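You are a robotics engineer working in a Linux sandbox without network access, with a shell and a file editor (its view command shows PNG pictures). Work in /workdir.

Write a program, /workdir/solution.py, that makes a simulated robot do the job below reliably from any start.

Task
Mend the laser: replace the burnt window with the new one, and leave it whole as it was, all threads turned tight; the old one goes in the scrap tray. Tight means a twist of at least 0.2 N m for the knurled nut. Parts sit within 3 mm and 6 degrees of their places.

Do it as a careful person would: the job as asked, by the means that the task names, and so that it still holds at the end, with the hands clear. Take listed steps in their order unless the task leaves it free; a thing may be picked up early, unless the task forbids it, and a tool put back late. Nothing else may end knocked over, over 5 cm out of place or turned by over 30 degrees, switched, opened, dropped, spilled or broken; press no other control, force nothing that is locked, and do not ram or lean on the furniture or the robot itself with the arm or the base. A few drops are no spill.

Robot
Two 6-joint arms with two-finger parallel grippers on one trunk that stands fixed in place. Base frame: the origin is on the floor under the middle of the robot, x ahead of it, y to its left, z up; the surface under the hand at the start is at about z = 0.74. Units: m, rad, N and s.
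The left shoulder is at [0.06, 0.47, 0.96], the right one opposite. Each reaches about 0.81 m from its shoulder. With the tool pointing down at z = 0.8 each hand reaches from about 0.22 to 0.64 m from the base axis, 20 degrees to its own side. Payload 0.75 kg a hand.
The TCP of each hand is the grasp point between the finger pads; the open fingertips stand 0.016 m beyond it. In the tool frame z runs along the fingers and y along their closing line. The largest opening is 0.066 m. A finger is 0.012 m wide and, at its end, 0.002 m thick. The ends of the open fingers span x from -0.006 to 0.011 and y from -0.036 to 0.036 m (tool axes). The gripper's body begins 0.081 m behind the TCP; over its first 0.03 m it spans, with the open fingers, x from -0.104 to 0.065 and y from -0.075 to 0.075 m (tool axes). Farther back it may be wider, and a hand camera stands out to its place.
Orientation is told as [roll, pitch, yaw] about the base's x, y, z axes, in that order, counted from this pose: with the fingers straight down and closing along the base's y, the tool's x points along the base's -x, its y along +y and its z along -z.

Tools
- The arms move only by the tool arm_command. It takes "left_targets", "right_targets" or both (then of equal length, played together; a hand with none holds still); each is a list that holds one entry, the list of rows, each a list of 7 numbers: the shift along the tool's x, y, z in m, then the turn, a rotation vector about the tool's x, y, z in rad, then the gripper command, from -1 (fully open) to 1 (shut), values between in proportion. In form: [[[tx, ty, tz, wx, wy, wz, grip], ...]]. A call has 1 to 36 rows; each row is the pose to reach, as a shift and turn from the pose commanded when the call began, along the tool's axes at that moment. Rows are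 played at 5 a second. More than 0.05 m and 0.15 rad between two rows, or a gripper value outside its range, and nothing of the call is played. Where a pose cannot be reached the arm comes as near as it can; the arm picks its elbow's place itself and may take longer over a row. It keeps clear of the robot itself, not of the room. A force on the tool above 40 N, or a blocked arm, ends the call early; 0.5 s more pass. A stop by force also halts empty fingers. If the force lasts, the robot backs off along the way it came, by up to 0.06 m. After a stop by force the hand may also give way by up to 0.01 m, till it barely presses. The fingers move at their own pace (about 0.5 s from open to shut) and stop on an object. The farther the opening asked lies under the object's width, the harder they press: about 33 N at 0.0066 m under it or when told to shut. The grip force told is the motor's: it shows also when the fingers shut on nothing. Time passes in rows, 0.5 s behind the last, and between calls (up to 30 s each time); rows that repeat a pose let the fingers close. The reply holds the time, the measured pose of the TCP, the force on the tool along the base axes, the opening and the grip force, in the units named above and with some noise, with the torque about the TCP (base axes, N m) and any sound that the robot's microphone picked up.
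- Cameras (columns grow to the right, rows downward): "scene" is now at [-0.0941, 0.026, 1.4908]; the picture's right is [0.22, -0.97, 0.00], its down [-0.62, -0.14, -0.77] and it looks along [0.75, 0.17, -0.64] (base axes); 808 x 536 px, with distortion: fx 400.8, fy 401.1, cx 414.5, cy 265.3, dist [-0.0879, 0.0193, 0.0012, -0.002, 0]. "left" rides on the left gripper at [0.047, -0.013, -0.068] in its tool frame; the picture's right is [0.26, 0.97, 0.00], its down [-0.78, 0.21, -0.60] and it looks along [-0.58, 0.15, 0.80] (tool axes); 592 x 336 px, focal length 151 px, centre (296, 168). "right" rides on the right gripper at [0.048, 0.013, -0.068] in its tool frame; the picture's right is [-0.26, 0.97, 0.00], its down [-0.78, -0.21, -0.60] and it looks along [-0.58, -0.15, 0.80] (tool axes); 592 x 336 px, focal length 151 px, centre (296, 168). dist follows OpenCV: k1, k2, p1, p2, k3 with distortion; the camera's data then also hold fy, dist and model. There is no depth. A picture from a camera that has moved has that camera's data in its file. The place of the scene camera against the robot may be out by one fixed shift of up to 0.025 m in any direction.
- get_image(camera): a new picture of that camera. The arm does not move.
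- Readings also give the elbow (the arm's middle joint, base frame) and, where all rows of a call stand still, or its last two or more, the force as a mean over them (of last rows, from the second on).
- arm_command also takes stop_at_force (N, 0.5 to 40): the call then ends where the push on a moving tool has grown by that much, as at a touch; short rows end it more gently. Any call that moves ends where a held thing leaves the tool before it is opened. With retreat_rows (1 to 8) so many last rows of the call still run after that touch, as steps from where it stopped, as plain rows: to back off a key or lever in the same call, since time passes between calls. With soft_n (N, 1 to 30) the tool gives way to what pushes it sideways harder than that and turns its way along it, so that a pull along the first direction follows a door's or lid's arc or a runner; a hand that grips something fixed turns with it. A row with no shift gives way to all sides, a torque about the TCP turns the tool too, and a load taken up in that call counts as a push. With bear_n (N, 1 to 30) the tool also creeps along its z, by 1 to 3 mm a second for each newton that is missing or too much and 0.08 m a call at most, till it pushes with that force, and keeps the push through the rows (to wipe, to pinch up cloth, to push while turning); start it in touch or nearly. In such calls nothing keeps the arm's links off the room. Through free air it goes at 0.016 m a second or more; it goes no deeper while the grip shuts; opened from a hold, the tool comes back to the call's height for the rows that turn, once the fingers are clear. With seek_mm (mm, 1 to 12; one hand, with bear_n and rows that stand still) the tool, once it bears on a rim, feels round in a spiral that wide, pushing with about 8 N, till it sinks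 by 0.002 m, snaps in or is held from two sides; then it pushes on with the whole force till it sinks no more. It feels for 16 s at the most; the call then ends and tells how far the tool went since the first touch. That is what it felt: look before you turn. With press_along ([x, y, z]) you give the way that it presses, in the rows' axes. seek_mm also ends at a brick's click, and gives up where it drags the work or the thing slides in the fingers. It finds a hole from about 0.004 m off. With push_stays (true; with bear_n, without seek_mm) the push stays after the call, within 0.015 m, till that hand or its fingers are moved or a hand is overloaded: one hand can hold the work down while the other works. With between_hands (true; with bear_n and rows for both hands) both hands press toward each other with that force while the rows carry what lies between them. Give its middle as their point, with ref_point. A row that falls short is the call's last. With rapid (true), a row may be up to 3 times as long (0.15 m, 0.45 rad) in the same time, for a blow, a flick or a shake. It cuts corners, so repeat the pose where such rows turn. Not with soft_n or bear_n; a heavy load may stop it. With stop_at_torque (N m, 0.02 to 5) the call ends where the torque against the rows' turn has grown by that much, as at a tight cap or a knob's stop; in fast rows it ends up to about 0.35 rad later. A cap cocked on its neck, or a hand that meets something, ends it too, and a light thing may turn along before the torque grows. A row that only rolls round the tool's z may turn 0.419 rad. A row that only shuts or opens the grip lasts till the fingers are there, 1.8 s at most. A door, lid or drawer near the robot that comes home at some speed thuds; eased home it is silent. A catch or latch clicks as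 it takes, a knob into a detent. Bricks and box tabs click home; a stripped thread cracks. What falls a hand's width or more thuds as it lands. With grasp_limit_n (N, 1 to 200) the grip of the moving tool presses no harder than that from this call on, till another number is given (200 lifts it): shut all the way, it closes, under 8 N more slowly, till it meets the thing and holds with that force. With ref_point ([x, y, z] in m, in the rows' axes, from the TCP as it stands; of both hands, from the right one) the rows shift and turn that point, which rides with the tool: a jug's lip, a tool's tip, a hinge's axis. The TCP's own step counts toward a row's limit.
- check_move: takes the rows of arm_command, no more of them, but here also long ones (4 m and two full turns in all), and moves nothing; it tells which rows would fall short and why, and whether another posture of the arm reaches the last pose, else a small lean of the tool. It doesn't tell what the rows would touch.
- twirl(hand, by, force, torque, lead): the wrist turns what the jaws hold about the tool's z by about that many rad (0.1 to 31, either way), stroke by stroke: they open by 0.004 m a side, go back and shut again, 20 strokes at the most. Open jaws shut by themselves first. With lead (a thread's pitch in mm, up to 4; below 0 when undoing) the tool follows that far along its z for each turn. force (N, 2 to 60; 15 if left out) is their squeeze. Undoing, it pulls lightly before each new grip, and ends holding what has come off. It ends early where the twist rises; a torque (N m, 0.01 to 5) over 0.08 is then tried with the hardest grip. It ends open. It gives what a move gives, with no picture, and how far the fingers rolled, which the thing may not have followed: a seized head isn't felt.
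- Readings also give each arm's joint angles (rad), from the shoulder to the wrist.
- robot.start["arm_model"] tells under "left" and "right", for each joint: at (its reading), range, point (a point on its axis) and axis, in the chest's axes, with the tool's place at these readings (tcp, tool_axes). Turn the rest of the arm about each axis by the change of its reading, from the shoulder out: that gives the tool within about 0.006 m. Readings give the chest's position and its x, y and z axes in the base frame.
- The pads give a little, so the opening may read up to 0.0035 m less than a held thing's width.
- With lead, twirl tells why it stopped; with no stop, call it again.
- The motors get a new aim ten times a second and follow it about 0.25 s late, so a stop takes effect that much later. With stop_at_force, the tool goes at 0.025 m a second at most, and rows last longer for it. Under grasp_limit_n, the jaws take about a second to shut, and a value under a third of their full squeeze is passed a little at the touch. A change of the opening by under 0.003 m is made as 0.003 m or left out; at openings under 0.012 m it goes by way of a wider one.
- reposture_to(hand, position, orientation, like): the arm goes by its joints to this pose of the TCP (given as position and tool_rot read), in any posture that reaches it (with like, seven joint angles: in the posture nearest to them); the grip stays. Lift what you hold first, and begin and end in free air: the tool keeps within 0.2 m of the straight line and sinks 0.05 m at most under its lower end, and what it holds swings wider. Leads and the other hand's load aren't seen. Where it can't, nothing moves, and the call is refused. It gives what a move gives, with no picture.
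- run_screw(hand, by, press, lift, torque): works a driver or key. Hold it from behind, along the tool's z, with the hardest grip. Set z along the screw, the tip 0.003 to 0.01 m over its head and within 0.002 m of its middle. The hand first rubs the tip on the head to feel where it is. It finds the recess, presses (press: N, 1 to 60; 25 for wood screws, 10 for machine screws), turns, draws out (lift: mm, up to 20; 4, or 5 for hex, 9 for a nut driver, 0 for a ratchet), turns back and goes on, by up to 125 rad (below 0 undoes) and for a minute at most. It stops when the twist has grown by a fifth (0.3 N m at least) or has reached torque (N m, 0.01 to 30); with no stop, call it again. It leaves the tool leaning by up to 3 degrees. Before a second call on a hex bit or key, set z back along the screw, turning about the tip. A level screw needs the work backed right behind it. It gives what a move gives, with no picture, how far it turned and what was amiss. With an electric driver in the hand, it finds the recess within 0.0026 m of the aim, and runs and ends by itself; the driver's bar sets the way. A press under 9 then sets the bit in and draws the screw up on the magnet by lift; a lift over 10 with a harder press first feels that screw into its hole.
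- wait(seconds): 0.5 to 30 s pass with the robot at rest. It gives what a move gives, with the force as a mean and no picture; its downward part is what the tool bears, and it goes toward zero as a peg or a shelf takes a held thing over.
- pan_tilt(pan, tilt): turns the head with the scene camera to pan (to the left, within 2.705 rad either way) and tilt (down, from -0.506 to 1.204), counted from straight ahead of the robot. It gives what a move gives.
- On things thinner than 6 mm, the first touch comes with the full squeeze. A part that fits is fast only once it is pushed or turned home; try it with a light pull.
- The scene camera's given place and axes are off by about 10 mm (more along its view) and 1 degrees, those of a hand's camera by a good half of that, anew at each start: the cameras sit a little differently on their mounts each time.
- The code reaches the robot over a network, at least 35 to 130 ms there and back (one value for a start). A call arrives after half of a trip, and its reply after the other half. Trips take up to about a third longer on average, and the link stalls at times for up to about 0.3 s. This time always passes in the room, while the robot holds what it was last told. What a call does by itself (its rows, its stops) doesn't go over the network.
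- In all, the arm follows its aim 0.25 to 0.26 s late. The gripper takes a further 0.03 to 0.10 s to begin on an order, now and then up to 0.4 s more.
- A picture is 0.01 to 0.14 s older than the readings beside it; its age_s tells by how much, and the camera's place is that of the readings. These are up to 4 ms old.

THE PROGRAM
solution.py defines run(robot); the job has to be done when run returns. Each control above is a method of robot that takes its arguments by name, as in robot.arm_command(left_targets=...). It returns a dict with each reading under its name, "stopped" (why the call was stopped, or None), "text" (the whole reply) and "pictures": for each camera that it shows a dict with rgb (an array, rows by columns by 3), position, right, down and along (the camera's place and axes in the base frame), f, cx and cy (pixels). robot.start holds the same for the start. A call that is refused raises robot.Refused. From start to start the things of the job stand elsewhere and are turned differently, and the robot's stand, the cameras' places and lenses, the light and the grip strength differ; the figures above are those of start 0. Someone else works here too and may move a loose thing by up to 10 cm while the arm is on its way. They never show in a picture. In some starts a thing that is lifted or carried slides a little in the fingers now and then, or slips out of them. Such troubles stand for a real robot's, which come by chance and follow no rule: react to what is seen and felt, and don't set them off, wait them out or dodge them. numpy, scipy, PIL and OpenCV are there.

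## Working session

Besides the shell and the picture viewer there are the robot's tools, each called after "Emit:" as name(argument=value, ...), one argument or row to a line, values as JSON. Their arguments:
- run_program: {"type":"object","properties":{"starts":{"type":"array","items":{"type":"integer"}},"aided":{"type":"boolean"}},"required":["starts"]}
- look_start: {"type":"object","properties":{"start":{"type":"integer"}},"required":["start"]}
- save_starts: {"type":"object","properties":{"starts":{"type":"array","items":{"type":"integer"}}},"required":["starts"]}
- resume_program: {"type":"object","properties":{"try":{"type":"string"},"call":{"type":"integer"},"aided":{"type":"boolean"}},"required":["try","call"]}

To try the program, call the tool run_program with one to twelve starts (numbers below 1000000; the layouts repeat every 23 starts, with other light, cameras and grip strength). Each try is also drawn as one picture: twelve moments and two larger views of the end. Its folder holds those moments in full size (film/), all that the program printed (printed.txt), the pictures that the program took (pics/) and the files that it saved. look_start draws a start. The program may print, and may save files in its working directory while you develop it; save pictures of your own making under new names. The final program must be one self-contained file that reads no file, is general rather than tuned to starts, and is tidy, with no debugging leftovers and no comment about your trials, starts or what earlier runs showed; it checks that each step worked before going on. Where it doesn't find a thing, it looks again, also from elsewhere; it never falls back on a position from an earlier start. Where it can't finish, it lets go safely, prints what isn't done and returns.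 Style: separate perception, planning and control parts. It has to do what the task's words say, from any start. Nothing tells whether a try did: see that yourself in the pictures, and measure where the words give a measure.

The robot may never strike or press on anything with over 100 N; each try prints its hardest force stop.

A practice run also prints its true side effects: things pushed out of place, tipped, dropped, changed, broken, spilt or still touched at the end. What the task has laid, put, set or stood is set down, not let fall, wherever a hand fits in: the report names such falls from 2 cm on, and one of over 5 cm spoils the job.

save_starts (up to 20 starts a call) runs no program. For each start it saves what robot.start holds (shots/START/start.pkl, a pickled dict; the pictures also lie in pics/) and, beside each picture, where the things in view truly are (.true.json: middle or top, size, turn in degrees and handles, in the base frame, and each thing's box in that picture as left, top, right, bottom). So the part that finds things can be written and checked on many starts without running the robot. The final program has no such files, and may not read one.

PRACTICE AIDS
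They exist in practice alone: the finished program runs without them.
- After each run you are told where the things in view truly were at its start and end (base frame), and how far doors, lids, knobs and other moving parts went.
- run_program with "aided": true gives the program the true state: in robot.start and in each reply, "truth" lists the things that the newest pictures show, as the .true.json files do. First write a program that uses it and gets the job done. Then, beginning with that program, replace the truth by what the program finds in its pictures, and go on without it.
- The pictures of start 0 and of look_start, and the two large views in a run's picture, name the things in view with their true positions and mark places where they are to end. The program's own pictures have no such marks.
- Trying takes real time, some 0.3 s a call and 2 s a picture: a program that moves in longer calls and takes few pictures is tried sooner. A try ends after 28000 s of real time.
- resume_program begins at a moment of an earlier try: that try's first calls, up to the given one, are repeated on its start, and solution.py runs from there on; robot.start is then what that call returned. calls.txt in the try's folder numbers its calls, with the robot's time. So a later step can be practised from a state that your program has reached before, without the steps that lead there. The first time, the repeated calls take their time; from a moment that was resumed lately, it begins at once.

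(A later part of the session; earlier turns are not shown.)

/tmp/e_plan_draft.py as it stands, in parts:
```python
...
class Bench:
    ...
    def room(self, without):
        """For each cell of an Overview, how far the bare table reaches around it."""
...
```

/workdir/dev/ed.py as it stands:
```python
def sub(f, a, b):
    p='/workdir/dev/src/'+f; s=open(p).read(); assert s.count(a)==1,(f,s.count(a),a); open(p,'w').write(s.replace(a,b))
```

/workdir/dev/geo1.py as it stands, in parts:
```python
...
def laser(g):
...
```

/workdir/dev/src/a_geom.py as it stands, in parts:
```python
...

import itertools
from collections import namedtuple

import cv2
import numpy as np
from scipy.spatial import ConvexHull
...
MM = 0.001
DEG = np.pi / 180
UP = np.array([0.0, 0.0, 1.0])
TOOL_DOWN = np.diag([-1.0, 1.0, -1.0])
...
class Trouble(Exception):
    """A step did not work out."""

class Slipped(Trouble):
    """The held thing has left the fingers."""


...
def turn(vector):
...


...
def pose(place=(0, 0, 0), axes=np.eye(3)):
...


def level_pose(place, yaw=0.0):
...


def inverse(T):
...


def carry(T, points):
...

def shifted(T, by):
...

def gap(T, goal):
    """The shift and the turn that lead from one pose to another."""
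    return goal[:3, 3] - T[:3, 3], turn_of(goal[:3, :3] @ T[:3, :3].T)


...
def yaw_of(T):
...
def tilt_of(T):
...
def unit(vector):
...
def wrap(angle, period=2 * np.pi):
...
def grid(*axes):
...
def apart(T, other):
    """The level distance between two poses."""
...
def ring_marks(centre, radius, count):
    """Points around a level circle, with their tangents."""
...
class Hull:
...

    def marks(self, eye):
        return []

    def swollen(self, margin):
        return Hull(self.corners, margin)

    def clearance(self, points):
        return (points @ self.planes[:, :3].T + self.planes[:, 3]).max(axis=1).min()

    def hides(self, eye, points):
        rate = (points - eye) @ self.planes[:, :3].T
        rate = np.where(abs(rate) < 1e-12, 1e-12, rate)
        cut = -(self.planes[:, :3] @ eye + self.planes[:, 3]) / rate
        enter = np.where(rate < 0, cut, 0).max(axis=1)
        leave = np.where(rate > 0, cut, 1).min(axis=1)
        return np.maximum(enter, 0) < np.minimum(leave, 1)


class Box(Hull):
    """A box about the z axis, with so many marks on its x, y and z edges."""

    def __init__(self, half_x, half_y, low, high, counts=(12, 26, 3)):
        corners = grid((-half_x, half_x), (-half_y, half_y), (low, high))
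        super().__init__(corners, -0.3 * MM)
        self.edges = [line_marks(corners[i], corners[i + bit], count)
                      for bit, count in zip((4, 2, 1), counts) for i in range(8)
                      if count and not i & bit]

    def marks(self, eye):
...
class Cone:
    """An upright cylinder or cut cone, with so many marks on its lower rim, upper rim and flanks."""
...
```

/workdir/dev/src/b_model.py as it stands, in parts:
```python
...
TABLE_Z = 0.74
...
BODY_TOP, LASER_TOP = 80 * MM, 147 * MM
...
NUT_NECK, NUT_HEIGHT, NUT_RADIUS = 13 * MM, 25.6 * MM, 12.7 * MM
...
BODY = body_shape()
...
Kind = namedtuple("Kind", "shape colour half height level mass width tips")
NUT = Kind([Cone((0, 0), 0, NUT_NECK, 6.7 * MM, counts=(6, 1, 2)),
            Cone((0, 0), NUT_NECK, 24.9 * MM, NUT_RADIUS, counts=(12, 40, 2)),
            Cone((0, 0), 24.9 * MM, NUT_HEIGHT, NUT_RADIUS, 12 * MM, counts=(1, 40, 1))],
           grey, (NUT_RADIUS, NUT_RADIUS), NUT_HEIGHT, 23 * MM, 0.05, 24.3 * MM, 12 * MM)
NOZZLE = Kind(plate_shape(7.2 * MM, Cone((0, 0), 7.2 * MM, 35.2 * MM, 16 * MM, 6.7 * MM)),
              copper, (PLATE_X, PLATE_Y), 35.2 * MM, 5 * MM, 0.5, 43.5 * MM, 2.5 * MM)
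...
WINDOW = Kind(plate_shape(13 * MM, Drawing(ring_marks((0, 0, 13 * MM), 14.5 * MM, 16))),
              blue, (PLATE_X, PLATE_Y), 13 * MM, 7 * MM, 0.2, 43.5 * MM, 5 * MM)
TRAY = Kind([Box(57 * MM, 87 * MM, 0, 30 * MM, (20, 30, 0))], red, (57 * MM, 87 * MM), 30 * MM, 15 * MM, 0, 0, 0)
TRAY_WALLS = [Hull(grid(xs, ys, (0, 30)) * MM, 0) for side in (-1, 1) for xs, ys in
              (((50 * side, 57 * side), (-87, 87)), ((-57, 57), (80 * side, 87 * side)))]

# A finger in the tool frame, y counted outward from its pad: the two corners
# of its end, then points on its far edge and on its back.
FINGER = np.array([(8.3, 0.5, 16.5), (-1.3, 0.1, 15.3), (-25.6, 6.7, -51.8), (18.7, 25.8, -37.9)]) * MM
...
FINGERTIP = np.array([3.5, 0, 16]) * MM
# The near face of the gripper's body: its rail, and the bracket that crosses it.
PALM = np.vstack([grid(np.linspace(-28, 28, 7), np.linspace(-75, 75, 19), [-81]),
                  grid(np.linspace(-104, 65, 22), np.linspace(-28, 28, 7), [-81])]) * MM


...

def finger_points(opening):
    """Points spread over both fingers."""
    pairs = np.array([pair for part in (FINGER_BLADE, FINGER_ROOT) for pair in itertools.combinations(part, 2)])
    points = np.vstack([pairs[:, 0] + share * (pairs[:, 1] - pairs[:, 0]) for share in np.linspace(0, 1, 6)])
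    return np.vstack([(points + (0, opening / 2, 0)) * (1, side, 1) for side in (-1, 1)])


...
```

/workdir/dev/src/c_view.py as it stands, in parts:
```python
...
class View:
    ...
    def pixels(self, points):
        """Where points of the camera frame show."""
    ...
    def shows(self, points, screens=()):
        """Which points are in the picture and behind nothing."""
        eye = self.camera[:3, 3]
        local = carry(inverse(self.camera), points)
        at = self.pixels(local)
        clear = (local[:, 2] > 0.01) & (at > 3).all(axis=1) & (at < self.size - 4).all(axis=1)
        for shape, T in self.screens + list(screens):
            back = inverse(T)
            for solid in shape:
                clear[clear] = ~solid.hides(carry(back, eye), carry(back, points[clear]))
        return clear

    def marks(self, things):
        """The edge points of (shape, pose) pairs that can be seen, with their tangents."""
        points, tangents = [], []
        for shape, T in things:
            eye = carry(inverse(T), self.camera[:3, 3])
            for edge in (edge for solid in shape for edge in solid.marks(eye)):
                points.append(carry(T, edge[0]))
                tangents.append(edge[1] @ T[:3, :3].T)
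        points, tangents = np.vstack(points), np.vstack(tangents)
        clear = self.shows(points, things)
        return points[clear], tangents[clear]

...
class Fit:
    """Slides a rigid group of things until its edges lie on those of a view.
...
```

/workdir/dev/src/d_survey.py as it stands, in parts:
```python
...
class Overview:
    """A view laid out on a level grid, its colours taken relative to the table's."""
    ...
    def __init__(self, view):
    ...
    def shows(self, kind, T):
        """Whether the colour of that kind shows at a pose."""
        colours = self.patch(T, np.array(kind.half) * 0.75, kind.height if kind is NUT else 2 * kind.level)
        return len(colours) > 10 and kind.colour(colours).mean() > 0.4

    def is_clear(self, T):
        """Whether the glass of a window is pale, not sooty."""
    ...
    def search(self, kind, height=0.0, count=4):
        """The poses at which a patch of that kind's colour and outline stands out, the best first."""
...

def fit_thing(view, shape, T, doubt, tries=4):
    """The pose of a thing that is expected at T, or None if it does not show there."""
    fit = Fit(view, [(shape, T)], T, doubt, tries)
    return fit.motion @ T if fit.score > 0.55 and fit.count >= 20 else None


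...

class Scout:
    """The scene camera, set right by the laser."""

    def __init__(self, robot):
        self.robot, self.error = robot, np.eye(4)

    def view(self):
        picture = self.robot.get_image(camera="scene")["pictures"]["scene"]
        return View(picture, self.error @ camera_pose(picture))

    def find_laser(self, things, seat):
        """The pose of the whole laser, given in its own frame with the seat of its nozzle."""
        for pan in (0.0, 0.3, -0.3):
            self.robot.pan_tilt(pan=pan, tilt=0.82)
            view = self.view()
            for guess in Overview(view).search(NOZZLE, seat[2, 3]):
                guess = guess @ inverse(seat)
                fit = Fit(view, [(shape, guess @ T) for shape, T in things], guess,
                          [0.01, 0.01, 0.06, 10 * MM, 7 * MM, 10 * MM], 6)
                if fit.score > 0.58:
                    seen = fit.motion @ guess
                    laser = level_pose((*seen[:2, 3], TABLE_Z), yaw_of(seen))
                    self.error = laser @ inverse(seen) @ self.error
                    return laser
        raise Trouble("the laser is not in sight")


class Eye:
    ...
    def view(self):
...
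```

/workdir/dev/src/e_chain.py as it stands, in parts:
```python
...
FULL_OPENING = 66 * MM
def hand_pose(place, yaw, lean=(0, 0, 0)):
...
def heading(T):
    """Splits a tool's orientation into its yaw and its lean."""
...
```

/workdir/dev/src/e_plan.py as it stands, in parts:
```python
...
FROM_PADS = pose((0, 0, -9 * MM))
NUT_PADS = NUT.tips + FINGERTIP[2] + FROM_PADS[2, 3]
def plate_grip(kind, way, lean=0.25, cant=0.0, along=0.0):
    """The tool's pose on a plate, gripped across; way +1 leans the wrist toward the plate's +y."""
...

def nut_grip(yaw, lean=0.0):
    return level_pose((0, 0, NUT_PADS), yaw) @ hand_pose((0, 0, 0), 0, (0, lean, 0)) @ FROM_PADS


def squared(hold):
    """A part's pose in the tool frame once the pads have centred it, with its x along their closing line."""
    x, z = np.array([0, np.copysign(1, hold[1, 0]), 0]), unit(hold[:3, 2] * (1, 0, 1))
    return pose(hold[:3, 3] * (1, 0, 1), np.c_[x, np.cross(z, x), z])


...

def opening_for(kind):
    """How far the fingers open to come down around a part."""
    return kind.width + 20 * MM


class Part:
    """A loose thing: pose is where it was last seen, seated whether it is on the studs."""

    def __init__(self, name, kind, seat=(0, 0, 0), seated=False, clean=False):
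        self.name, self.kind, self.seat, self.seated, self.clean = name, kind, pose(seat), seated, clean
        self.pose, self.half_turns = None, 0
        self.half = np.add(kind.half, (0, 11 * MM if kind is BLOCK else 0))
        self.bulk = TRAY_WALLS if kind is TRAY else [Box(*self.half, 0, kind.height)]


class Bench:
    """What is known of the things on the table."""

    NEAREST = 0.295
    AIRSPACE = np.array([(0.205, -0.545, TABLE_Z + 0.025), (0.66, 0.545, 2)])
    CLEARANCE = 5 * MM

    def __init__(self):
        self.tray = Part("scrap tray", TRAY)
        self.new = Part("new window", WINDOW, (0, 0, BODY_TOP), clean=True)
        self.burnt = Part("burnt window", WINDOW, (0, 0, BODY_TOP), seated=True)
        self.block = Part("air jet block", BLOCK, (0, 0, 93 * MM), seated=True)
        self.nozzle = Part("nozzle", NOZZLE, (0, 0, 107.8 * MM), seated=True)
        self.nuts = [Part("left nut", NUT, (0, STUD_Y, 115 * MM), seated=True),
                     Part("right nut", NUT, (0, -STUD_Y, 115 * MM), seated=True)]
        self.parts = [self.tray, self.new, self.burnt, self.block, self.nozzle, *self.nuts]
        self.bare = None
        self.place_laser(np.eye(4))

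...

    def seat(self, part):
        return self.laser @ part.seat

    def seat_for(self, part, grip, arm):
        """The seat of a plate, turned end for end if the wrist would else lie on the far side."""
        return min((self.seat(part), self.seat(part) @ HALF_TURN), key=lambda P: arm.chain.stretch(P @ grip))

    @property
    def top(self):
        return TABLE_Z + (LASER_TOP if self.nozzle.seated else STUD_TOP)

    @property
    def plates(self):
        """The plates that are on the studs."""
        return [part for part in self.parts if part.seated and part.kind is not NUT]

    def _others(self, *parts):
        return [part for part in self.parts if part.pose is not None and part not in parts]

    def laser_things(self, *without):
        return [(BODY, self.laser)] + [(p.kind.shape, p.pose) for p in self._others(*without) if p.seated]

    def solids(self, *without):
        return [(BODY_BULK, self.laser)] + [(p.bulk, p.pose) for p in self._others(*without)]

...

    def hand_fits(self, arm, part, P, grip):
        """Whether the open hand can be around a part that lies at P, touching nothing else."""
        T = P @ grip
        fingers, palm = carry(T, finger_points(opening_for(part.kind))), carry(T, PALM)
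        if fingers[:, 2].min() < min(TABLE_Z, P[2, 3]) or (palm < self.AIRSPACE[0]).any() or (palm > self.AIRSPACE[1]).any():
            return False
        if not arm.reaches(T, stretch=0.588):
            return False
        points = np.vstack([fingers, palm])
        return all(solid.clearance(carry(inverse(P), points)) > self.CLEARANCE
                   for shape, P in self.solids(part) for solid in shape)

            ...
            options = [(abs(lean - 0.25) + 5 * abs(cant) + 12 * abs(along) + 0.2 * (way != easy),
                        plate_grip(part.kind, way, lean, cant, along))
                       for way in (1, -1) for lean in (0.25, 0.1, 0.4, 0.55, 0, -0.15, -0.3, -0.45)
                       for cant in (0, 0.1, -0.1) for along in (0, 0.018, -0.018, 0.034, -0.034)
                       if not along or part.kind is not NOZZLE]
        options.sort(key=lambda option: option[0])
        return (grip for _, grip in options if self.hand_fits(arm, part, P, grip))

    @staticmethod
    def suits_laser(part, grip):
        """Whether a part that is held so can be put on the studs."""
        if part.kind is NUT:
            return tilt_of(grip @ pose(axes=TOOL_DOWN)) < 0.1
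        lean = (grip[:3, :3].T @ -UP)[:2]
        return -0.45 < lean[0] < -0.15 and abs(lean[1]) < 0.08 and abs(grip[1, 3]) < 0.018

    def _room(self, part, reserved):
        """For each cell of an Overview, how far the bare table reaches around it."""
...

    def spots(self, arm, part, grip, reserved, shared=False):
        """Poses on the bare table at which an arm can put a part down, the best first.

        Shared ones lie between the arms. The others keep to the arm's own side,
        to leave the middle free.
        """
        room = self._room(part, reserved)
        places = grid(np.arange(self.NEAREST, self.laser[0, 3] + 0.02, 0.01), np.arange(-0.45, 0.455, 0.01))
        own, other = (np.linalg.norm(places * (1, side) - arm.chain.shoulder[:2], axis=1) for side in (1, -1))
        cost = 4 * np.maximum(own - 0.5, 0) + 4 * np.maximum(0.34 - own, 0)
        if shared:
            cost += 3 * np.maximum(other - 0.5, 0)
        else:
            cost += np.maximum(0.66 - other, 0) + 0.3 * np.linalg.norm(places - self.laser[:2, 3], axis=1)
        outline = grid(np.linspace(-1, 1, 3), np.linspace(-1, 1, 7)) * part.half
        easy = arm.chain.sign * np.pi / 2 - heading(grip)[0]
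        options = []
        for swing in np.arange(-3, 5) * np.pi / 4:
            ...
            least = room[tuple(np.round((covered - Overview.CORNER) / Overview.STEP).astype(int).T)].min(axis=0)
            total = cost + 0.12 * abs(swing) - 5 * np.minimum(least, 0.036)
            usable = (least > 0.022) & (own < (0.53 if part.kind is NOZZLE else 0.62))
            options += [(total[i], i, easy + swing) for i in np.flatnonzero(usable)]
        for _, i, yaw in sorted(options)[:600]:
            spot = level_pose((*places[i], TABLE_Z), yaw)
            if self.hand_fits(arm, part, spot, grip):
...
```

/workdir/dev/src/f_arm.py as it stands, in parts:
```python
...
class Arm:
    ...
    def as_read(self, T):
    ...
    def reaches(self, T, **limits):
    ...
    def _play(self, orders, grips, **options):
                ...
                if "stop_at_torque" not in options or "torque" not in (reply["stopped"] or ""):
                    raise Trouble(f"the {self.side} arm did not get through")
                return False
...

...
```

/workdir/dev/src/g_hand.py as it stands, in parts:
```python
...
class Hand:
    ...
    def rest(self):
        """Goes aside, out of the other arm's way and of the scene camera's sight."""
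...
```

```bash
cd /workdir; cp -r dev/src dev/src_042; cat > /tmp/e.py <<'E'
exec(open('/workdir/dev/ed.py').read())
def cut(f,a,b,new):
    p='/workdir/dev/src/'+f; s=open(p).read(); assert s.count(a)==1,(f,a,s.count(a)); i=s.index(a); j=s.index(b,i) if b else len(s); open(p,'w').write(s[:i]+new+s[j:])
# ---------------- geometry
sub('a_geom.py','import itertools\nfrom collections import namedtuple\n','import itertools\nfrom collections import namedtuple\nfrom contextlib import suppress\nfrom functools import lru_cache\n')
sub('a_geom.py','''class Slipped(Trouble):''','''class Blocked(Trouble):
    """An arm was stopped on its way."""


class Slipped(Trouble):''')
sub('a_geom.py','''def gap(T, goal):''','''def backed(T, by):
    """A tool's pose drawn back along its own axis."""
    return shifted(T, -by * T[:3, 2])


def gap(T, goal):''')
sub('a_geom.py','''    def marks(self, eye):
        out = [ring_marks((*self.centre, self.low)''','''    def swollen(self, margin):
        return Cone(self.centre, self.low - margin, self.high + margin, self.radius + margin, self.top_radius + margin)

    def marks(self, eye):
        out = [ring_marks((*self.centre, self.low)''')
sub('a_geom.py','''    def hides(self, eye, points):
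        return np.zeros(len(points), bool)
''','''    def swollen(self, margin):
        return self

    def hides(self, eye, points):
        return np.zeros(len(points), bool)


def swollen(things, margin):
    return [([solid.swollen(margin) for solid in shape], T) for shape, T in things]


def hidden(things, eye, points):
    """Which points lie behind one of the (shape, pose) pairs."""
    clear = np.ones(len(points), bool)
    for shape, T in things:
        back = inverse(T)
        for solid in shape:
            clear[clear] = ~solid.hides(carry(back, eye), carry(back, points[clear]))
    return ~clear


def clearance(things, points):
    """About how far the points keep from the hulls of (shape, pose) pairs."""
    return min(solid.clearance(carry(inverse(T), points)) for shape, T in things for solid in shape)
''')
cut('c_view.py','''        eye = self.camera[:3, 3]
        local = carry(inverse(self.camera), points)''','''    def marks(self, things):''','''        local = carry(inverse(self.camera), points)
        at = self.pixels(local)
        clear = (local[:, 2] > 0.01) & (at > 3).all(axis=1) & (at < self.size - 4).all(axis=1)
        clear[clear] = ~hidden(self.screens + list(screens), self.camera[:3, 3], points[clear])
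        return clear

''')
# ---------------- model
sub('b_model.py','''NUT = Kind([Cone((0, 0), 0, NUT_NECK, 6.7 * MM, counts=(6, 1, 2)),''','''NUT = Kind([Cone((0, 0), 0, NUT_NECK, 6.7 * MM, counts=(20, 1, 4)),''')
sub('b_model.py','''NUT_RADIUS, counts=(12, 40, 2)),''','''NUT_RADIUS, counts=(24, 40, 4)),''')
sub('b_model.py','''NUT_HEIGHT, 23 * MM, 0.05''','''NUT_HEIGHT, 19 * MM, 0.05''')
sub('b_model.py','''
# A finger in the tool frame''','''

def lowest(kind, T):
    """The height of the lowest point of a part."""
    return carry(T, kind.shape[0].corners if kind is not NUT else NUT_CORNERS)[:, 2].min()


def resting(kind, spin):
    """The pose of a part that is turned by spin and rests on z = 0, its middle over the origin."""
    T = pose(axes=turn(spin))
    return shifted(T, (*-kind.level * T[:2, 2], -lowest(kind, T)))


# A finger in the tool frame''')
sub('b_model.py','''TRAY_WALLS =''','''NUT_CORNERS = np.vstack([ring_marks((0, 0, z), radius, 24)[0] for z, radius in
                         ((0, 6.7 * MM), (NUT_NECK, NUT_RADIUS), (NUT_HEIGHT, NUT_RADIUS))])
TRAY_WALLS =''')
sub('b_model.py','''# The near face of the gripper's body: its rail, and the bracket that crosses it.
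PALM = np.vstack([grid(np.linspace(-28, 28, 7), np.linspace(-75, 75, 19), [-81]),
                  grid(np.linspace(-104, 65, 22), np.linspace(-28, 28, 7), [-81])]) * MM
''','''# The near face of the gripper's body: its rail, the bracket that crosses it, and the camera.
LENS = np.array([47, 0, -68]) * MM
PALM = np.vstack([grid(np.linspace(-28, 28, 7), np.linspace(-75, 75, 19), [-81]) * MM,
                  grid(np.linspace(-104, 65, 22), np.linspace(-28, 28, 7), [-81]) * MM,
                  grid((-10, 10), (-25, 0, 25), [0]) * MM + LENS])
''')
sub('b_model.py','''def finger_points(opening):''','''@lru_cache(maxsize=None)
def finger_points(opening):''')
# ---------------- perception
sub('d_survey.py','''np.array(kind.half) * 0.75, kind.height if kind is NUT else 2 * kind.level)''','''np.array(kind.half) * 0.7, kind.level)''')
cut('d_survey.py','def fit_thing(','class Scout:','''def fit_thing(view, shape, T, doubt, tries=4, least=0.55):
    """The pose of a thing that is expected at T, or None if it does not show there."""
    fit = Fit(view, [(shape, T)], T, doubt, tries)
    return fit.motion @ T if fit.score > least and fit.count >= 20 else None


def fit_loose(view, kind, T, doubt, tries):
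    """How well a loose part shows near T, and its pose; the axes of doubt are level ones."""
    fit = Fit(view, [(kind.shape, T)], level_pose(carry(T, UP * kind.level), yaw_of(T)), doubt, tries)
    return fit.score * (fit.count >= 20), fit.motion @ T


def attitudes(kind):
    """The ways in which a part may have come to rest."""
    if kind is NUT:
        on_side = [level_pose((0, 0, 0), yaw) @ resting(NUT, (np.pi / 2, 0, 0)) for yaw in np.arange(0, 360, 30) * DEG]
        return [resting(NUT, (0, 0, 0)), resting(NUT, (np.pi, 0, 0))] + on_side
    return [resting(kind, spin) for spin in ((0, 0, 0), (0, 0.35, 0), (0, -0.35, 0), (0.2, 0, 0), (-0.2, 0, 0),
                                             (0, 0.75, 0), (0, -0.75, 0), (0.55, 0, 0), (-0.55, 0, 0))]


def fit_fallen(view, kind, guess):
    """The pose of a part that has come to rest anyhow near a level guess, or None."""
    overview = Overview(view)
    near = [T for T in overview.search(kind, guess[2, 3] - TABLE_Z) if apart(T, guess) < 0.045]
    guess = min(near, key=lambda T: apart(T, guess), default=guess)
    doubt = [0.03, 0.03, 0.15, 4 * MM, 4 * MM, 3 * MM] if kind is NUT else [0.09, 0.15, 0.08, 7 * MM, 7 * MM, 7 * MM]
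    fits = [fit_loose(view, kind, guess @ attitude, doubt, 3 if kind is NUT else 6) for attitude in attitudes(kind)]
    score, found = max(((score * overview.shows(kind, T), T) for score, T in fits), key=lambda fit: fit[0])
    return found if score > 0.55 else None


def suspects(view, part, others, heights):
    """Level poses at which a view shows what may be a part, and whether it plainly lies so.

    others are the things known to be elsewhere; the part is looked for at each of the heights.
    """
    view.screens += swollen(others, 4 * MM)
    overview, kind, found = Overview(view), part.kind, []
    for height in heights:
        for guess in overview.search(kind, height):
            score, T = fit_loose(view, kind, guess, [0.03, 0.04, 0.08, 6 * MM, 6 * MM, 3 * MM], 6)
            plain = kind is not NUT and score > 0.6 and tilt_of(T) < 0.12 and not height
            if kind is WINDOW and plain and overview.is_clear(T) != part.clean:
                plain = False
            found.append((level_pose((*T[:2, 3], TABLE_Z), yaw_of(T)) if plain else guess, plain))
    return found


''')
# ---------------- planning
cut('e_plan.py','def nut_grip(','def squared(','''def nut_grips(P, easy):
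    """Grips on the head of a nut that lies at P, with their costs; easy is the yaw that suits the arm."""
    on_side = abs(P[2, 2]) < 0.7
    yaws = np.arctan2(P[1, 2], P[0, 2]) + np.array([0, np.pi]) if on_side else easy + np.arange(-3, 3.1, 0.5)
    for yaw, lean in grid(yaws, np.arange(-10, 11) * 0.09):
        T = level_pose(carry(P, UP * NUT_PADS), yaw) @ hand_pose((0, 0, 0), 0, (0, lean, 0)) @ FROM_PADS
        T = shifted(T, UP * max(lowest(NUT, P) + 3 * MM - carry(T, FINGER[:2])[:, 2].min(), 0))
        grip = inverse(P) @ T
        yield abs(wrap(yaw - easy)) + 20 * slant(grip), grip


def plate_grips(kind, easy):
    """Grips on a plate, with their costs; easy is the way that suits the arm."""
    alongs = (0, 0.018, -0.018, 0.034, -0.034) if kind is not NOZZLE else (0, 0.012, -0.012)
    for way, lean, cant, along in grid((1, -1), (0.25, 0.1, 0.4, 0.55, 0, -0.15, -0.3, -0.45),
                                       (0, 0.1, -0.1, 0.16, -0.16), alongs):
        cost = abs(lean - 0.25) + 5 * abs(cant) + 12 * abs(along) + 0.2 * (way != easy)
        yield cost, plate_grip(kind, way, lean, cant, along)


def slant(grip):
    """The angle between a hand and the upright axis of the part that it grips."""
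    return np.arccos(np.clip(-grip[2, 2], -1, 1))


''')
cut('e_plan.py','def opening_for(','class Part:','')
sub('e_plan.py','''    """A loose thing: pose is where it was last seen, seated whether it is on the studs."""''','''    """A loose thing: pose is where it was last seen; it may be seated on the studs or parked on the table."""''')
sub('e_plan.py','self.pose, self.half_turns = None, 0','self.pose, self.parked, self.half_turns = None, False, 0')
cut('e_plan.py','    NEAREST = 0.295','    def __init__(self):','''    NEAREST = 0.3
    # Where the body of a gripper may be: off the robot, the walls, the leaflet and the table.
    AIRSPACE = np.array([(0.185, -0.545, TABLE_Z + 0.016), (0.66, 0.545, 2)])
    # How much wider than a part the fingers open, and how far they keep from other things.
    ROOMY, CRAMPED = (16 * MM, 8 * MM), (9 * MM, 1.5 * MM)
    PRESS_OPENING = 62 * MM

''')
sub('e_plan.py','''    def solids(self, *without):''','''    def things(self, *without):
        return [(BODY, self.laser)] + [(p.bulk, p.pose) for p in self._others(*without)]

    def solids(self, *without):''')
sub('e_plan.py','''    def _others(self, *parts):''','''    @property
    def stack(self):
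        """The height of the uppermost face of the laser."""
        return max([BODY_TOP] + [part.seat[2, 3] + thickness(part.kind) for part in self.plates])

    def _others(self, *parts):''')
sub('b_model.py','''def lowest(kind, T):''','''def thickness(kind):
    return kind.shape[0].corners[:, 2].max()


def lowest(kind, T):''')
cut('e_plan.py','    def hand_fits(','    @staticmethod\n    def suits_laser','''    def hand_fits(self, arm, part, T, opening, margin):
        """Whether a hand can come to T along its own axis, touching nothing but the part."""
        if not arm.reaches(T, stretch=0.588):
            return False
        palm = carry(T, PALM)
        read = carry(arm.as_read(T), PALM)
        if read[:, 0].min() < self.AIRSPACE[0, 0] or (palm[:, 1:] < self.AIRSPACE[0, 1:]).any() or (palm > self.AIRSPACE[1]).any():
            return False
        points = np.vstack([carry(T, finger_points(opening)), palm])
        return clearance(self.solids(part), np.vstack([points - back * T[:3, 2] for back in (0, 0.04, 0.08)])) > margin

    def opening(self, arm, part, P, grip, fits=(ROOMY, CRAMPED)):
        """How far the fingers open for a grip on a part that lies at P; None where they have no room."""
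        T, floor = P @ grip, min(TABLE_Z, lowest(part.kind, P))
        for slack, margin in fits:
            opening = part.kind.width + slack
            if carry(T, finger_points(opening))[:, 2].min() > floor and self.hand_fits(arm, part, T, opening, margin):
                return opening
        return None

    def grips(self, arm, part, P, suits=lambda grip: True, fits=(ROOMY, CRAMPED)):
        """The tool's possible poses in the frame of a part that lies at P, the easiest first."""
        sign = arm.chain.sign
        options = nut_grips(P, sign * np.pi / 2) if part.kind is NUT else plate_grips(part.kind, sign * np.sign(P[1, 1]))
        options = [grip for _, grip in sorted(options, key=lambda option: option[0]) if suits(grip)]
        return (grip for fit in fits for grip in options if self.opening(arm, part, P, grip, [fit]))

    def hovers(self, arm, part, P, heights):
        """Poses from which a hand's camera has a free sight of a place, the nearest first."""
        target, inward = P[:3, 3] + UP * 0.012, unit(np.cross(UP, arm.chain.shoulder - P[:3, 3]))
        leans = (np.zeros(3), 0.3 * inward, 0.6 * inward, (0, 0.35, 0), (0, 0.35, 0) + 0.3 * inward)
        easy = arm.chain.sign * np.pi / 2
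        yaws = easy + np.array([0, 1, -1, 2, -2, 3]) if part.kind is NUT else \\
            sorted(yaw_of(P) + np.pi / 2 * np.array([1, -1, 0.5, -0.5, 0, 2]), key=lambda yaw: -abs(np.sin(yaw - yaw_of(P))).round(1) + 0.1 * abs(wrap(yaw - easy)))
        for height, yaw in grid(heights, yaws):
            for lean in leans:
                T = backed(hand_pose(target, yaw, lean), height)
                if self.hand_fits(arm, part, T, FULL_OPENING, 0.015) and not hidden(self.things(part), carry(T, LENS), target[None])[0]:
                    yield T
                    break

    def drags(self, arm, part):
        """Ways to draw a plate aside with the fingertips on its top: the tool's pose and the shift, the shortest first."""
        P, others = part.pose, self.solids(part)
        rim = carry(P, grid(np.linspace(-1, 1, 4) * part.half[0], np.linspace(-1, 1, 9) * part.half[1], [0]))
        rim[:, 2] = np.maximum(rim[:, 2], TABLE_Z) + 5 * MM
        least = min(clearance(others, rim), 3 * MM) - 1.5 * MM
        presses = [P @ hand_pose((0, 0, thickness(part.kind)), yaw, (0, lean, 0)) @ pose(-FINGERTIP)
                   for lean, yaw in grid((0, 0.3, -0.3, 0.5, -0.5), (0, np.pi))]
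        presses = [T for T in presses if self.hand_fits(arm, part, T, self.PRESS_OPENING, 4 * MM)]
        for length, angle in grid((0.04, 0.07, 0.1, 0.14), yaw_of(P) + np.arange(12) * np.pi / 6) if presses else ():
            shift = length * np.array([np.cos(angle), np.sin(angle), 0])
            swept = np.vstack([rim + share * shift for share in np.linspace(0.1, 1, 10)])
            if clearance(others, swept) > least and swept[:, 0].min() > min(rim[:, 0].min(), 0.2) - MM:
                for T in presses:
                    if all(self.hand_fits(arm, part, shifted(T, share * shift), self.PRESS_OPENING, 4 * MM) for share in (0.5, 1)):
                        yield T, shift
                        break

''')
sub('e_plan.py','''            return tilt_of(grip @ pose(axes=TOOL_DOWN)) < 0.1''','''            return slant(grip) < 0.1''')
sub('e_plan.py','''    def spots(self, arm, part, grip, reserved, shared=False):
        """Poses on the bare table at which an arm can put a part down, the best first.
''','''    def spots(self, arm, part, grip, reserved, shared=False, attitude=np.eye(4)):
        """Poses on the bare table at which an arm can put a part down in an attitude, the best first.
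''')
sub('e_plan.py','np.pi / 2 - heading(grip)[0]','np.pi / 2 - heading(attitude @ grip)[0]')
sub('e_plan.py','- 5 * np.minimum(least, 0.036)','- 6 * np.minimum(least, 0.042)')
cut('e_plan.py','        for _, i, yaw in sorted(options)[:600]:',None,'''        options.sort()
        for _, i, yaw in options[:300] + options[300::11]:
            spot = level_pose((*places[i], TABLE_Z), yaw) @ attitude
            if self.hand_fits(arm, part, spot @ grip, part.kind.width + self.ROOMY[0], self.ROOMY[1]):
                yield spot
''')
# ---------------- arm
sub('f_arm.py','raise Trouble(f"the {self.side} arm did not get through")','raise Blocked(f"the {self.side} arm did not get through")')
E
python3 /tmp/e.py
```

```text
(no output)
```

```bash
cd /workdir; ls dev dev/src; wc -l dev/src/*; cat dev/src/a_geom.py dev/src/b_model.py
```

```text
dev:
Ts.pkl
cams6.pkl
dbg.py
dbg2.py
ed.py
exp1.py
exp2.py
exp3.py
fing.pkl
fing.py
fing2.py
fr.py
fr2.py
fr3.py
g.pkl
geo1.py
geo2.py
geo3.py
he.py
kin.py
lib0.py
mk.sh
mont.py
mount.pkl
pnp0.py
rl.py
src
src_042
src_old
st.py
st2.py
t1.py
t_plan.py
tr.sh
trk.py
x0.py
x1.py
x2.py
x3.py
zoom.py

dev/src:
a_geom.py
b_model.py
c_view.py
d_survey.py
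e_chain.py
e_plan.py
f_arm.py
g_hand.py
h_job.py
  243 dev/src/a_geom.py
  134 dev/src/b_model.py
  210 dev/src/c_view.py
  188 dev/src/d_survey.py
  133 dev/src/e_chain.py
  234 dev/src/e_plan.py
  196 dev/src/f_arm.py
  429 dev/src/g_hand.py
  223 dev/src/h_job.py
 1990 total
"""Replaces the burnt window of the laser.

The nuts, the nozzle and the air jet block come off and are parked on the
table, the burnt window goes into the scrap tray, and the laser is put together
again on the new window. The file holds, in this order: geometry, the shapes of
the things, perception, planning, control and the job itself.
"""

import itertools
from collections import namedtuple
from contextlib import suppress
from functools import lru_cache

import cv2
import numpy as np
from scipy.spatial import ConvexHull
from scipy.spatial.transform import Rotation

MM = 0.001
DEG = np.pi / 180
UP = np.array([0.0, 0.0, 1.0])
TOOL_DOWN = np.diag([-1.0, 1.0, -1.0])
HALF_TURN = np.diag([-1.0, -1.0, 1.0, 1.0])


class Trouble(Exception):
    """A step did not work out."""


class Blocked(Trouble):
    """An arm was stopped on its way."""


class Slipped(Trouble):
    """The held thing has left the fingers."""


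# ======================================================================
# Geometry
# ======================================================================

def turn(vector):
    return Rotation.from_rotvec(vector).as_matrix()


def turn_of(matrix):
    return Rotation.from_matrix(matrix).as_rotvec()


def pose(place=(0, 0, 0), axes=np.eye(3)):
    out = np.eye(4)
    out[:3, :3], out[:3, 3] = axes, place
    return out


def level_pose(place, yaw=0.0):
    return pose(place, turn(UP * yaw))


def inverse(T):
    return pose(-T[:3, :3].T @ T[:3, 3], T[:3, :3].T)


def carry(T, points):
    return np.asarray(points, float) @ T[:3, :3].T + T[:3, 3]


def shifted(T, by):
    return pose(T[:3, 3] + by, T[:3, :3])


def backed(T, by):
    """A tool's pose drawn back along its own axis."""
    return shifted(T, -by * T[:3, 2])


def gap(T, goal):
    """The shift and the turn that lead from one pose to another."""
    return goal[:3, 3] - T[:3, 3], turn_of(goal[:3, :3] @ T[:3, :3].T)


def nearest_turn(matrix):
    u, _, v = np.linalg.svd(matrix)
    return u @ v


def yaw_of(T):
    return np.arctan2(T[1, 0], T[0, 0])


def tilt_of(T):
    return np.arccos(np.clip(T[2, 2], -1, 1))


def unit(vector):
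    return np.asarray(vector, float) / max(np.linalg.norm(vector), 1e-12)


def wrap(angle, period=2 * np.pi):
    return (angle + period / 2) % period - period / 2


def ramp(value, start, end):
    return np.clip((value - start) / (end - start), 0, 1)


def grid(*axes):
    return np.array(list(itertools.product(*axes)), float)


def apart(T, other):
    """The level distance between two poses."""
    return np.linalg.norm(T[:2, 3] - other[:2, 3])


def line_marks(start, end, count):
    """Points along a straight edge, with their tangents."""
    start, end = np.array(start, float), np.array(end, float)
    share = (np.arange(count) + 0.5) / count
    return start + share[:, None] * (end - start), np.tile(unit(end - start), (count, 1))


def ring_marks(centre, radius, count):
    """Points around a level circle, with their tangents."""
    angle = (np.arange(count) + 0.5) * 2 * np.pi / count
    cos, sin = np.cos(angle), np.sin(angle)
    return np.array(centre) + radius * np.c_[cos, sin, 0 * cos], np.c_[-sin, cos, 0 * cos]


class Hull:
    """A convex solid that hides what lies behind it; margin swells it."""

    def __init__(self, corners, margin):
        self.corners = corners
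        self.planes = np.unique(ConvexHull(corners).equations.round(7), axis=0)
        self.planes[:, 3] -= margin

    def marks(self, eye):
        return []

    def swollen(self, margin):
        return Hull(self.corners, margin)

    def clearance(self, points):
        return (points @ self.planes[:, :3].T + self.planes[:, 3]).max(axis=1).min()

    def hides(self, eye, points):
        rate = (points - eye) @ self.planes[:, :3].T
        rate = np.where(abs(rate) < 1e-12, 1e-12, rate)
        cut = -(self.planes[:, :3] @ eye + self.planes[:, 3]) / rate
        enter = np.where(rate < 0, cut, 0).max(axis=1)
        leave = np.where(rate > 0, cut, 1).min(axis=1)
        return np.maximum(enter, 0) < np.minimum(leave, 1)


class Box(Hull):
    """A box about the z axis, with so many marks on its x, y and z edges."""

    def __init__(self, half_x, half_y, low, high, counts=(12, 26, 3)):
        corners = grid((-half_x, half_x), (-half_y, half_y), (low, high))
        super().__init__(corners, -0.3 * MM)
        self.edges = [line_marks(corners[i], corners[i + bit], count)
                      for bit, count in zip((4, 2, 1), counts) for i in range(8)
                      if count and not i & bit]

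    def marks(self, eye):
        return self.edges


class Cone:
    """An upright cylinder or cut cone, with so many marks on its lower rim, upper rim and flanks."""

    def __init__(self, centre, low, high, radius, top_radius=None, counts=(28, 28, 6)):
        self.centre, self.low, self.high = np.array(centre, float), low, high
        self.radius, self.top_radius = radius, top_radius or radius
        self.slope = (self.top_radius - radius) / (high - low)
        self.counts = counts

    def swollen(self, margin):
        return Cone(self.centre, self.low - margin, self.high + margin, self.radius + margin, self.top_radius + margin)

    def marks(self, eye):
        out = [ring_marks((*self.centre, self.low), self.radius, self.counts[0]),
               ring_marks((*self.centre, self.high), self.top_radius, self.counts[1])]
        away = eye[:2] - self.centre
        cos = (self.radius + self.slope * (eye[2] - self.low)) / max(np.linalg.norm(away), 1e-6)
        if abs(cos) < 1:
            for angle in np.arctan2(away[1], away[0]) + np.arccos(cos) * np.array([-1, 1]):
                way = np.array([np.cos(angle), np.sin(angle)])
                out.append(line_marks((*self.centre + self.radius * way, self.low),
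                                      (*self.centre + self.top_radius * way, self.high),
                                      self.counts[2]))
        return out

    def hides(self, eye, points):
        skin = 0.3 * MM
        ray = points - eye
        rise = np.where(abs(ray[:, 2]) < 1e-9, 1e-9, ray[:, 2])
        ends = np.sort(np.clip((np.array([[self.low + skin], [self.high - skin]]) - eye[2]) / rise, 0, 1), 0)
        radius = self.radius - skin + self.slope * (eye[2] - self.low)
        away = eye[:2] - self.centre
        a = (ray[:, :2] ** 2).sum(axis=1) - (self.slope * rise) ** 2
        b = ray[:, :2] @ away - radius * self.slope * rise
        at = np.vstack([ends, np.clip(-b / np.maximum(a, 1e-12), *ends)])
        inside = (a * at ** 2 + 2 * b * at + away @ away - radius ** 2).min(axis=0) < 0
        return inside & (ends[1] > ends[0])


class Drawing:
    """Edges on a surface: holes, labels."""

    def __init__(self, *edges):
        self.edges = list(edges)

    def marks(self, eye):
        return self.edges

    def swollen(self, margin):
        return self

    def hides(self, eye, points):
        return np.zeros(len(points), bool)


def swollen(things, margin):
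    return [([solid.swollen(margin) for solid in shape], T) for shape, T in things]


def hidden(things, eye, points):
    """Which points lie behind one of the (shape, pose) pairs."""
    clear = np.ones(len(points), bool)
    for shape, T in things:
        back = inverse(T)
        for solid in shape:
            clear[clear] = ~solid.hides(carry(back, eye), carry(back, points[clear]))
    return ~clear


def clearance(things, points):
    """About how far the points keep from the hulls of (shape, pose) pairs."""
    return min(solid.clearance(carry(inverse(T), points)) for shape, T in things for solid in shape)


# ======================================================================
# What the things look like. Each has its origin in the middle of its
# underside, z up and y along its length.
# ======================================================================

TABLE_Z = 0.74
STUD_Y, STUD_TOP = 48 * MM, 126 * MM
THREAD_START = 121 * MM
BODY_TOP, LASER_TOP = 80 * MM, 147 * MM
PLATE_X, PLATE_Y = 22 * MM, 60 * MM
NUT_NECK, NUT_HEIGHT, NUT_RADIUS = 13 * MM, 25.6 * MM, 12.7 * MM
BASE_HALF = (49.2 * MM, 84.2 * MM)
TRAY_FLOOR = 4 * MM


def plate_shape(thickness, *extras):
    holes = [ring_marks((0, y, thickness), 4 * MM, 10) for y in (-STUD_Y, STUD_Y)]
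    return [Box(PLATE_X, PLATE_Y, 0, thickness), Drawing(*holes), *extras]


def body_shape():
    label = np.array([(-25.5, -43.4, 43.4), (-25.5, 43.4, 43.4), (-25.5, 43.4, 69.8), (-25.5, -43.4, 69.8)]) * MM
    shape = [Box(*BASE_HALF, 0, 9.6 * MM, (24, 36, 0)),
             Box(25.4 * MM, 60.3 * MM, 9.6 * MM, BODY_TOP, (12, 26, 12)),
             Box(35.3 * MM, 44.4 * MM, 9.6 * MM, 35.6 * MM, (14, 14, 3)),
             Drawing(*[line_marks(label[i - 1], label[i], (5, 20)[i % 2]) for i in range(4)])]
    shape += [Cone((x * 38.2 * MM, y * 75 * MM), 9.6 * MM, 14.8 * MM, 4.2 * MM, counts=(8, 8, 1))
              for x in (-1, 1) for y in (-1, 1)]
    for y in (-STUD_Y, STUD_Y):
        shape += [Cone((0, y), BODY_TOP, STUD_TOP - 1.5 * MM, 3 * MM, counts=(6, 6, 10)),
                  Cone((0, y), STUD_TOP - 1.5 * MM, STUD_TOP, 3 * MM, 1.8 * MM, counts=(6, 6, 1))]
    return shape


BODY = body_shape()
STUD_END = [Cone((0, 0), 0, 9.5 * MM, 3 * MM, counts=(10, 10, 8)),
            Cone((0, 0), 9.5 * MM, 11 * MM, 3 * MM, 1.8 * MM, counts=(1, 14, 1))]
BODY_BULK = BODY[:3] + [Box(4 * MM, STUD_Y + 4 * MM, BODY_TOP, STUD_TOP)]


# How well colours match; they come as redness, blueness and brightness against the table.
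def red(colours):
    return ramp(colours[..., 0] + colours[..., 1], 0.4, 0.7) * ramp(colours[..., 0], 0.3, 0.5)


def copper(colours):
    return ramp(colours[..., 0], 0.1, 0.25) * ramp(colours[..., 1], -0.03, -0.15)


def blue(colours):
    return ramp(colours[..., 1] - colours[..., 0], 0.45, 0.8)


def grey(colours):
    return ramp(colours[..., 1] - colours[..., 0], 0.08, 0.17) * (1 - blue(colours)) * ramp(colours[..., 2], -1.4, -0.9)


def bare(colours):
    return (abs(colours[..., 0]) < 0.09) & (abs(colours[..., 1]) < 0.09)


# half: half the outline; level: the height at which its colour is looked for; width: what the
# fingers read on it; tips: how far over its underside the fingertips hold it.
Kind = namedtuple("Kind", "shape colour half height level mass width tips")
NUT = Kind([Cone((0, 0), 0, NUT_NECK, 6.7 * MM, counts=(20, 1, 4)),
            Cone((0, 0), NUT_NECK, 24.9 * MM, NUT_RADIUS, counts=(24, 40, 4)),
            Cone((0, 0), 24.9 * MM, NUT_HEIGHT, NUT_RADIUS, 12 * MM, counts=(1, 40, 1))],
           grey, (NUT_RADIUS, NUT_RADIUS), NUT_HEIGHT, 19 * MM, 0.05, 24.3 * MM, 12 * MM)
NOZZLE = Kind(plate_shape(7.2 * MM, Cone((0, 0), 7.2 * MM, 35.2 * MM, 16 * MM, 6.7 * MM)),
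              copper, (PLATE_X, PLATE_Y), 35.2 * MM, 5 * MM, 0.5, 43.5 * MM, 2.5 * MM)
BLOCK = Kind(plate_shape(14.8 * MM), grey, (PLATE_X, PLATE_Y), 14.8 * MM, 8 * MM, 0.25, 43.5 * MM, 4.5 * MM)
WINDOW = Kind(plate_shape(13 * MM, Drawing(ring_marks((0, 0, 13 * MM), 14.5 * MM, 16))),
              blue, (PLATE_X, PLATE_Y), 13 * MM, 7 * MM, 0.2, 43.5 * MM, 5 * MM)
TRAY = Kind([Box(57 * MM, 87 * MM, 0, 30 * MM, (20, 30, 0))], red, (57 * MM, 87 * MM), 30 * MM, 15 * MM, 0, 0, 0)
NUT_CORNERS = np.vstack([ring_marks((0, 0, z), radius, 24)[0] for z, radius in
                         ((0, 6.7 * MM), (NUT_NECK, NUT_RADIUS), (NUT_HEIGHT, NUT_RADIUS))])
TRAY_WALLS = [Hull(grid(xs, ys, (0, 30)) * MM, 0) for side in (-1, 1) for xs, ys in
              (((50 * side, 57 * side), (-87, 87)), ((-57, 57), (80 * side, 87 * side)))]


def thickness(kind):
    return kind.shape[0].corners[:, 2].max()


def lowest(kind, T):
    """The height of the lowest point of a part."""
    return carry(T, kind.shape[0].corners if kind is not NUT else NUT_CORNERS)[:, 2].min()


def resting(kind, spin):
    """The pose of a part that is turned by spin and rests on z = 0, its middle over the origin."""
    T = pose(axes=turn(spin))
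    return shifted(T, (*-kind.level * T[:2, 2], -lowest(kind, T)))


# A finger in the tool frame, y counted outward from its pad: the two corners
# of its end, then points on its far edge and on its back.
FINGER = np.array([(8.3, 0.5, 16.5), (-1.3, 0.1, 15.3), (-25.6, 6.7, -51.8), (18.7, 25.8, -37.9)]) * MM
FINGER_BLADE = np.vstack([FINGER, np.array([(18.7, 2, -37.9), (-25.6, 30, -51.8)]) * MM])
FINGER_ROOT = np.array([(x, y, z) for y in (3, 31) for x, z in
                        ((16, -30), (25, -36), (25, -50), (5, -85), (-30, -85), (-27, -52))]) * MM
FINGERTIP = np.array([3.5, 0, 16]) * MM
# The near face of the gripper's body: its rail, the bracket that crosses it, and the camera.
LENS = np.array([47, 0, -68]) * MM
PALM = np.vstack([grid(np.linspace(-28, 28, 7), np.linspace(-75, 75, 19), [-81]) * MM,
                  grid(np.linspace(-104, 65, 22), np.linspace(-28, 28, 7), [-81]) * MM,
                  grid((-10, 10), (-25, 0, 25), [0]) * MM + LENS])


def finger_shape(opening):
    return [Hull((part + (0, opening / 2, 0)) * (1, side, 1), 1.2 * MM)
            for part in (FINGER_BLADE, FINGER_ROOT) for side in (-1, 1)]


@lru_cache(maxsize=None)
def finger_points(opening):
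    """Points spread over both fingers."""
    pairs = np.array([pair for part in (FINGER_BLADE, FINGER_ROOT) for pair in itertools.combinations(part, 2)])
    points = np.vstack([pairs[:, 0] + share * (pairs[:, 1] - pairs[:, 0]) for share in np.linspace(0, 1, 6)])
    return np.vstack([(points + (0, opening / 2, 0)) * (1, side, 1) for side in (-1, 1)])


def finger_marks(opening):
    """Marks on the fingers' outline; the tangents run with the dark side on one hand."""
    edges = []
    for side in (-1, 1):
        corner = (FINGER + (0, opening / 2, 0)) * (1, side, 1)
        for i, j, count, begin, end in ((0, 1, 5, 0.2, 0.8), (1, 2, 24, 0.04, 0.9), (3, 0, 16, 0.3, 0.95)):
            run = corner[j] - corner[i]
            points, tangents = line_marks(corner[i] + begin * run, corner[i] + end * run, count)
            edges.append((points, tangents * side))
    return [np.vstack(part) for part in zip(*edges)]
```

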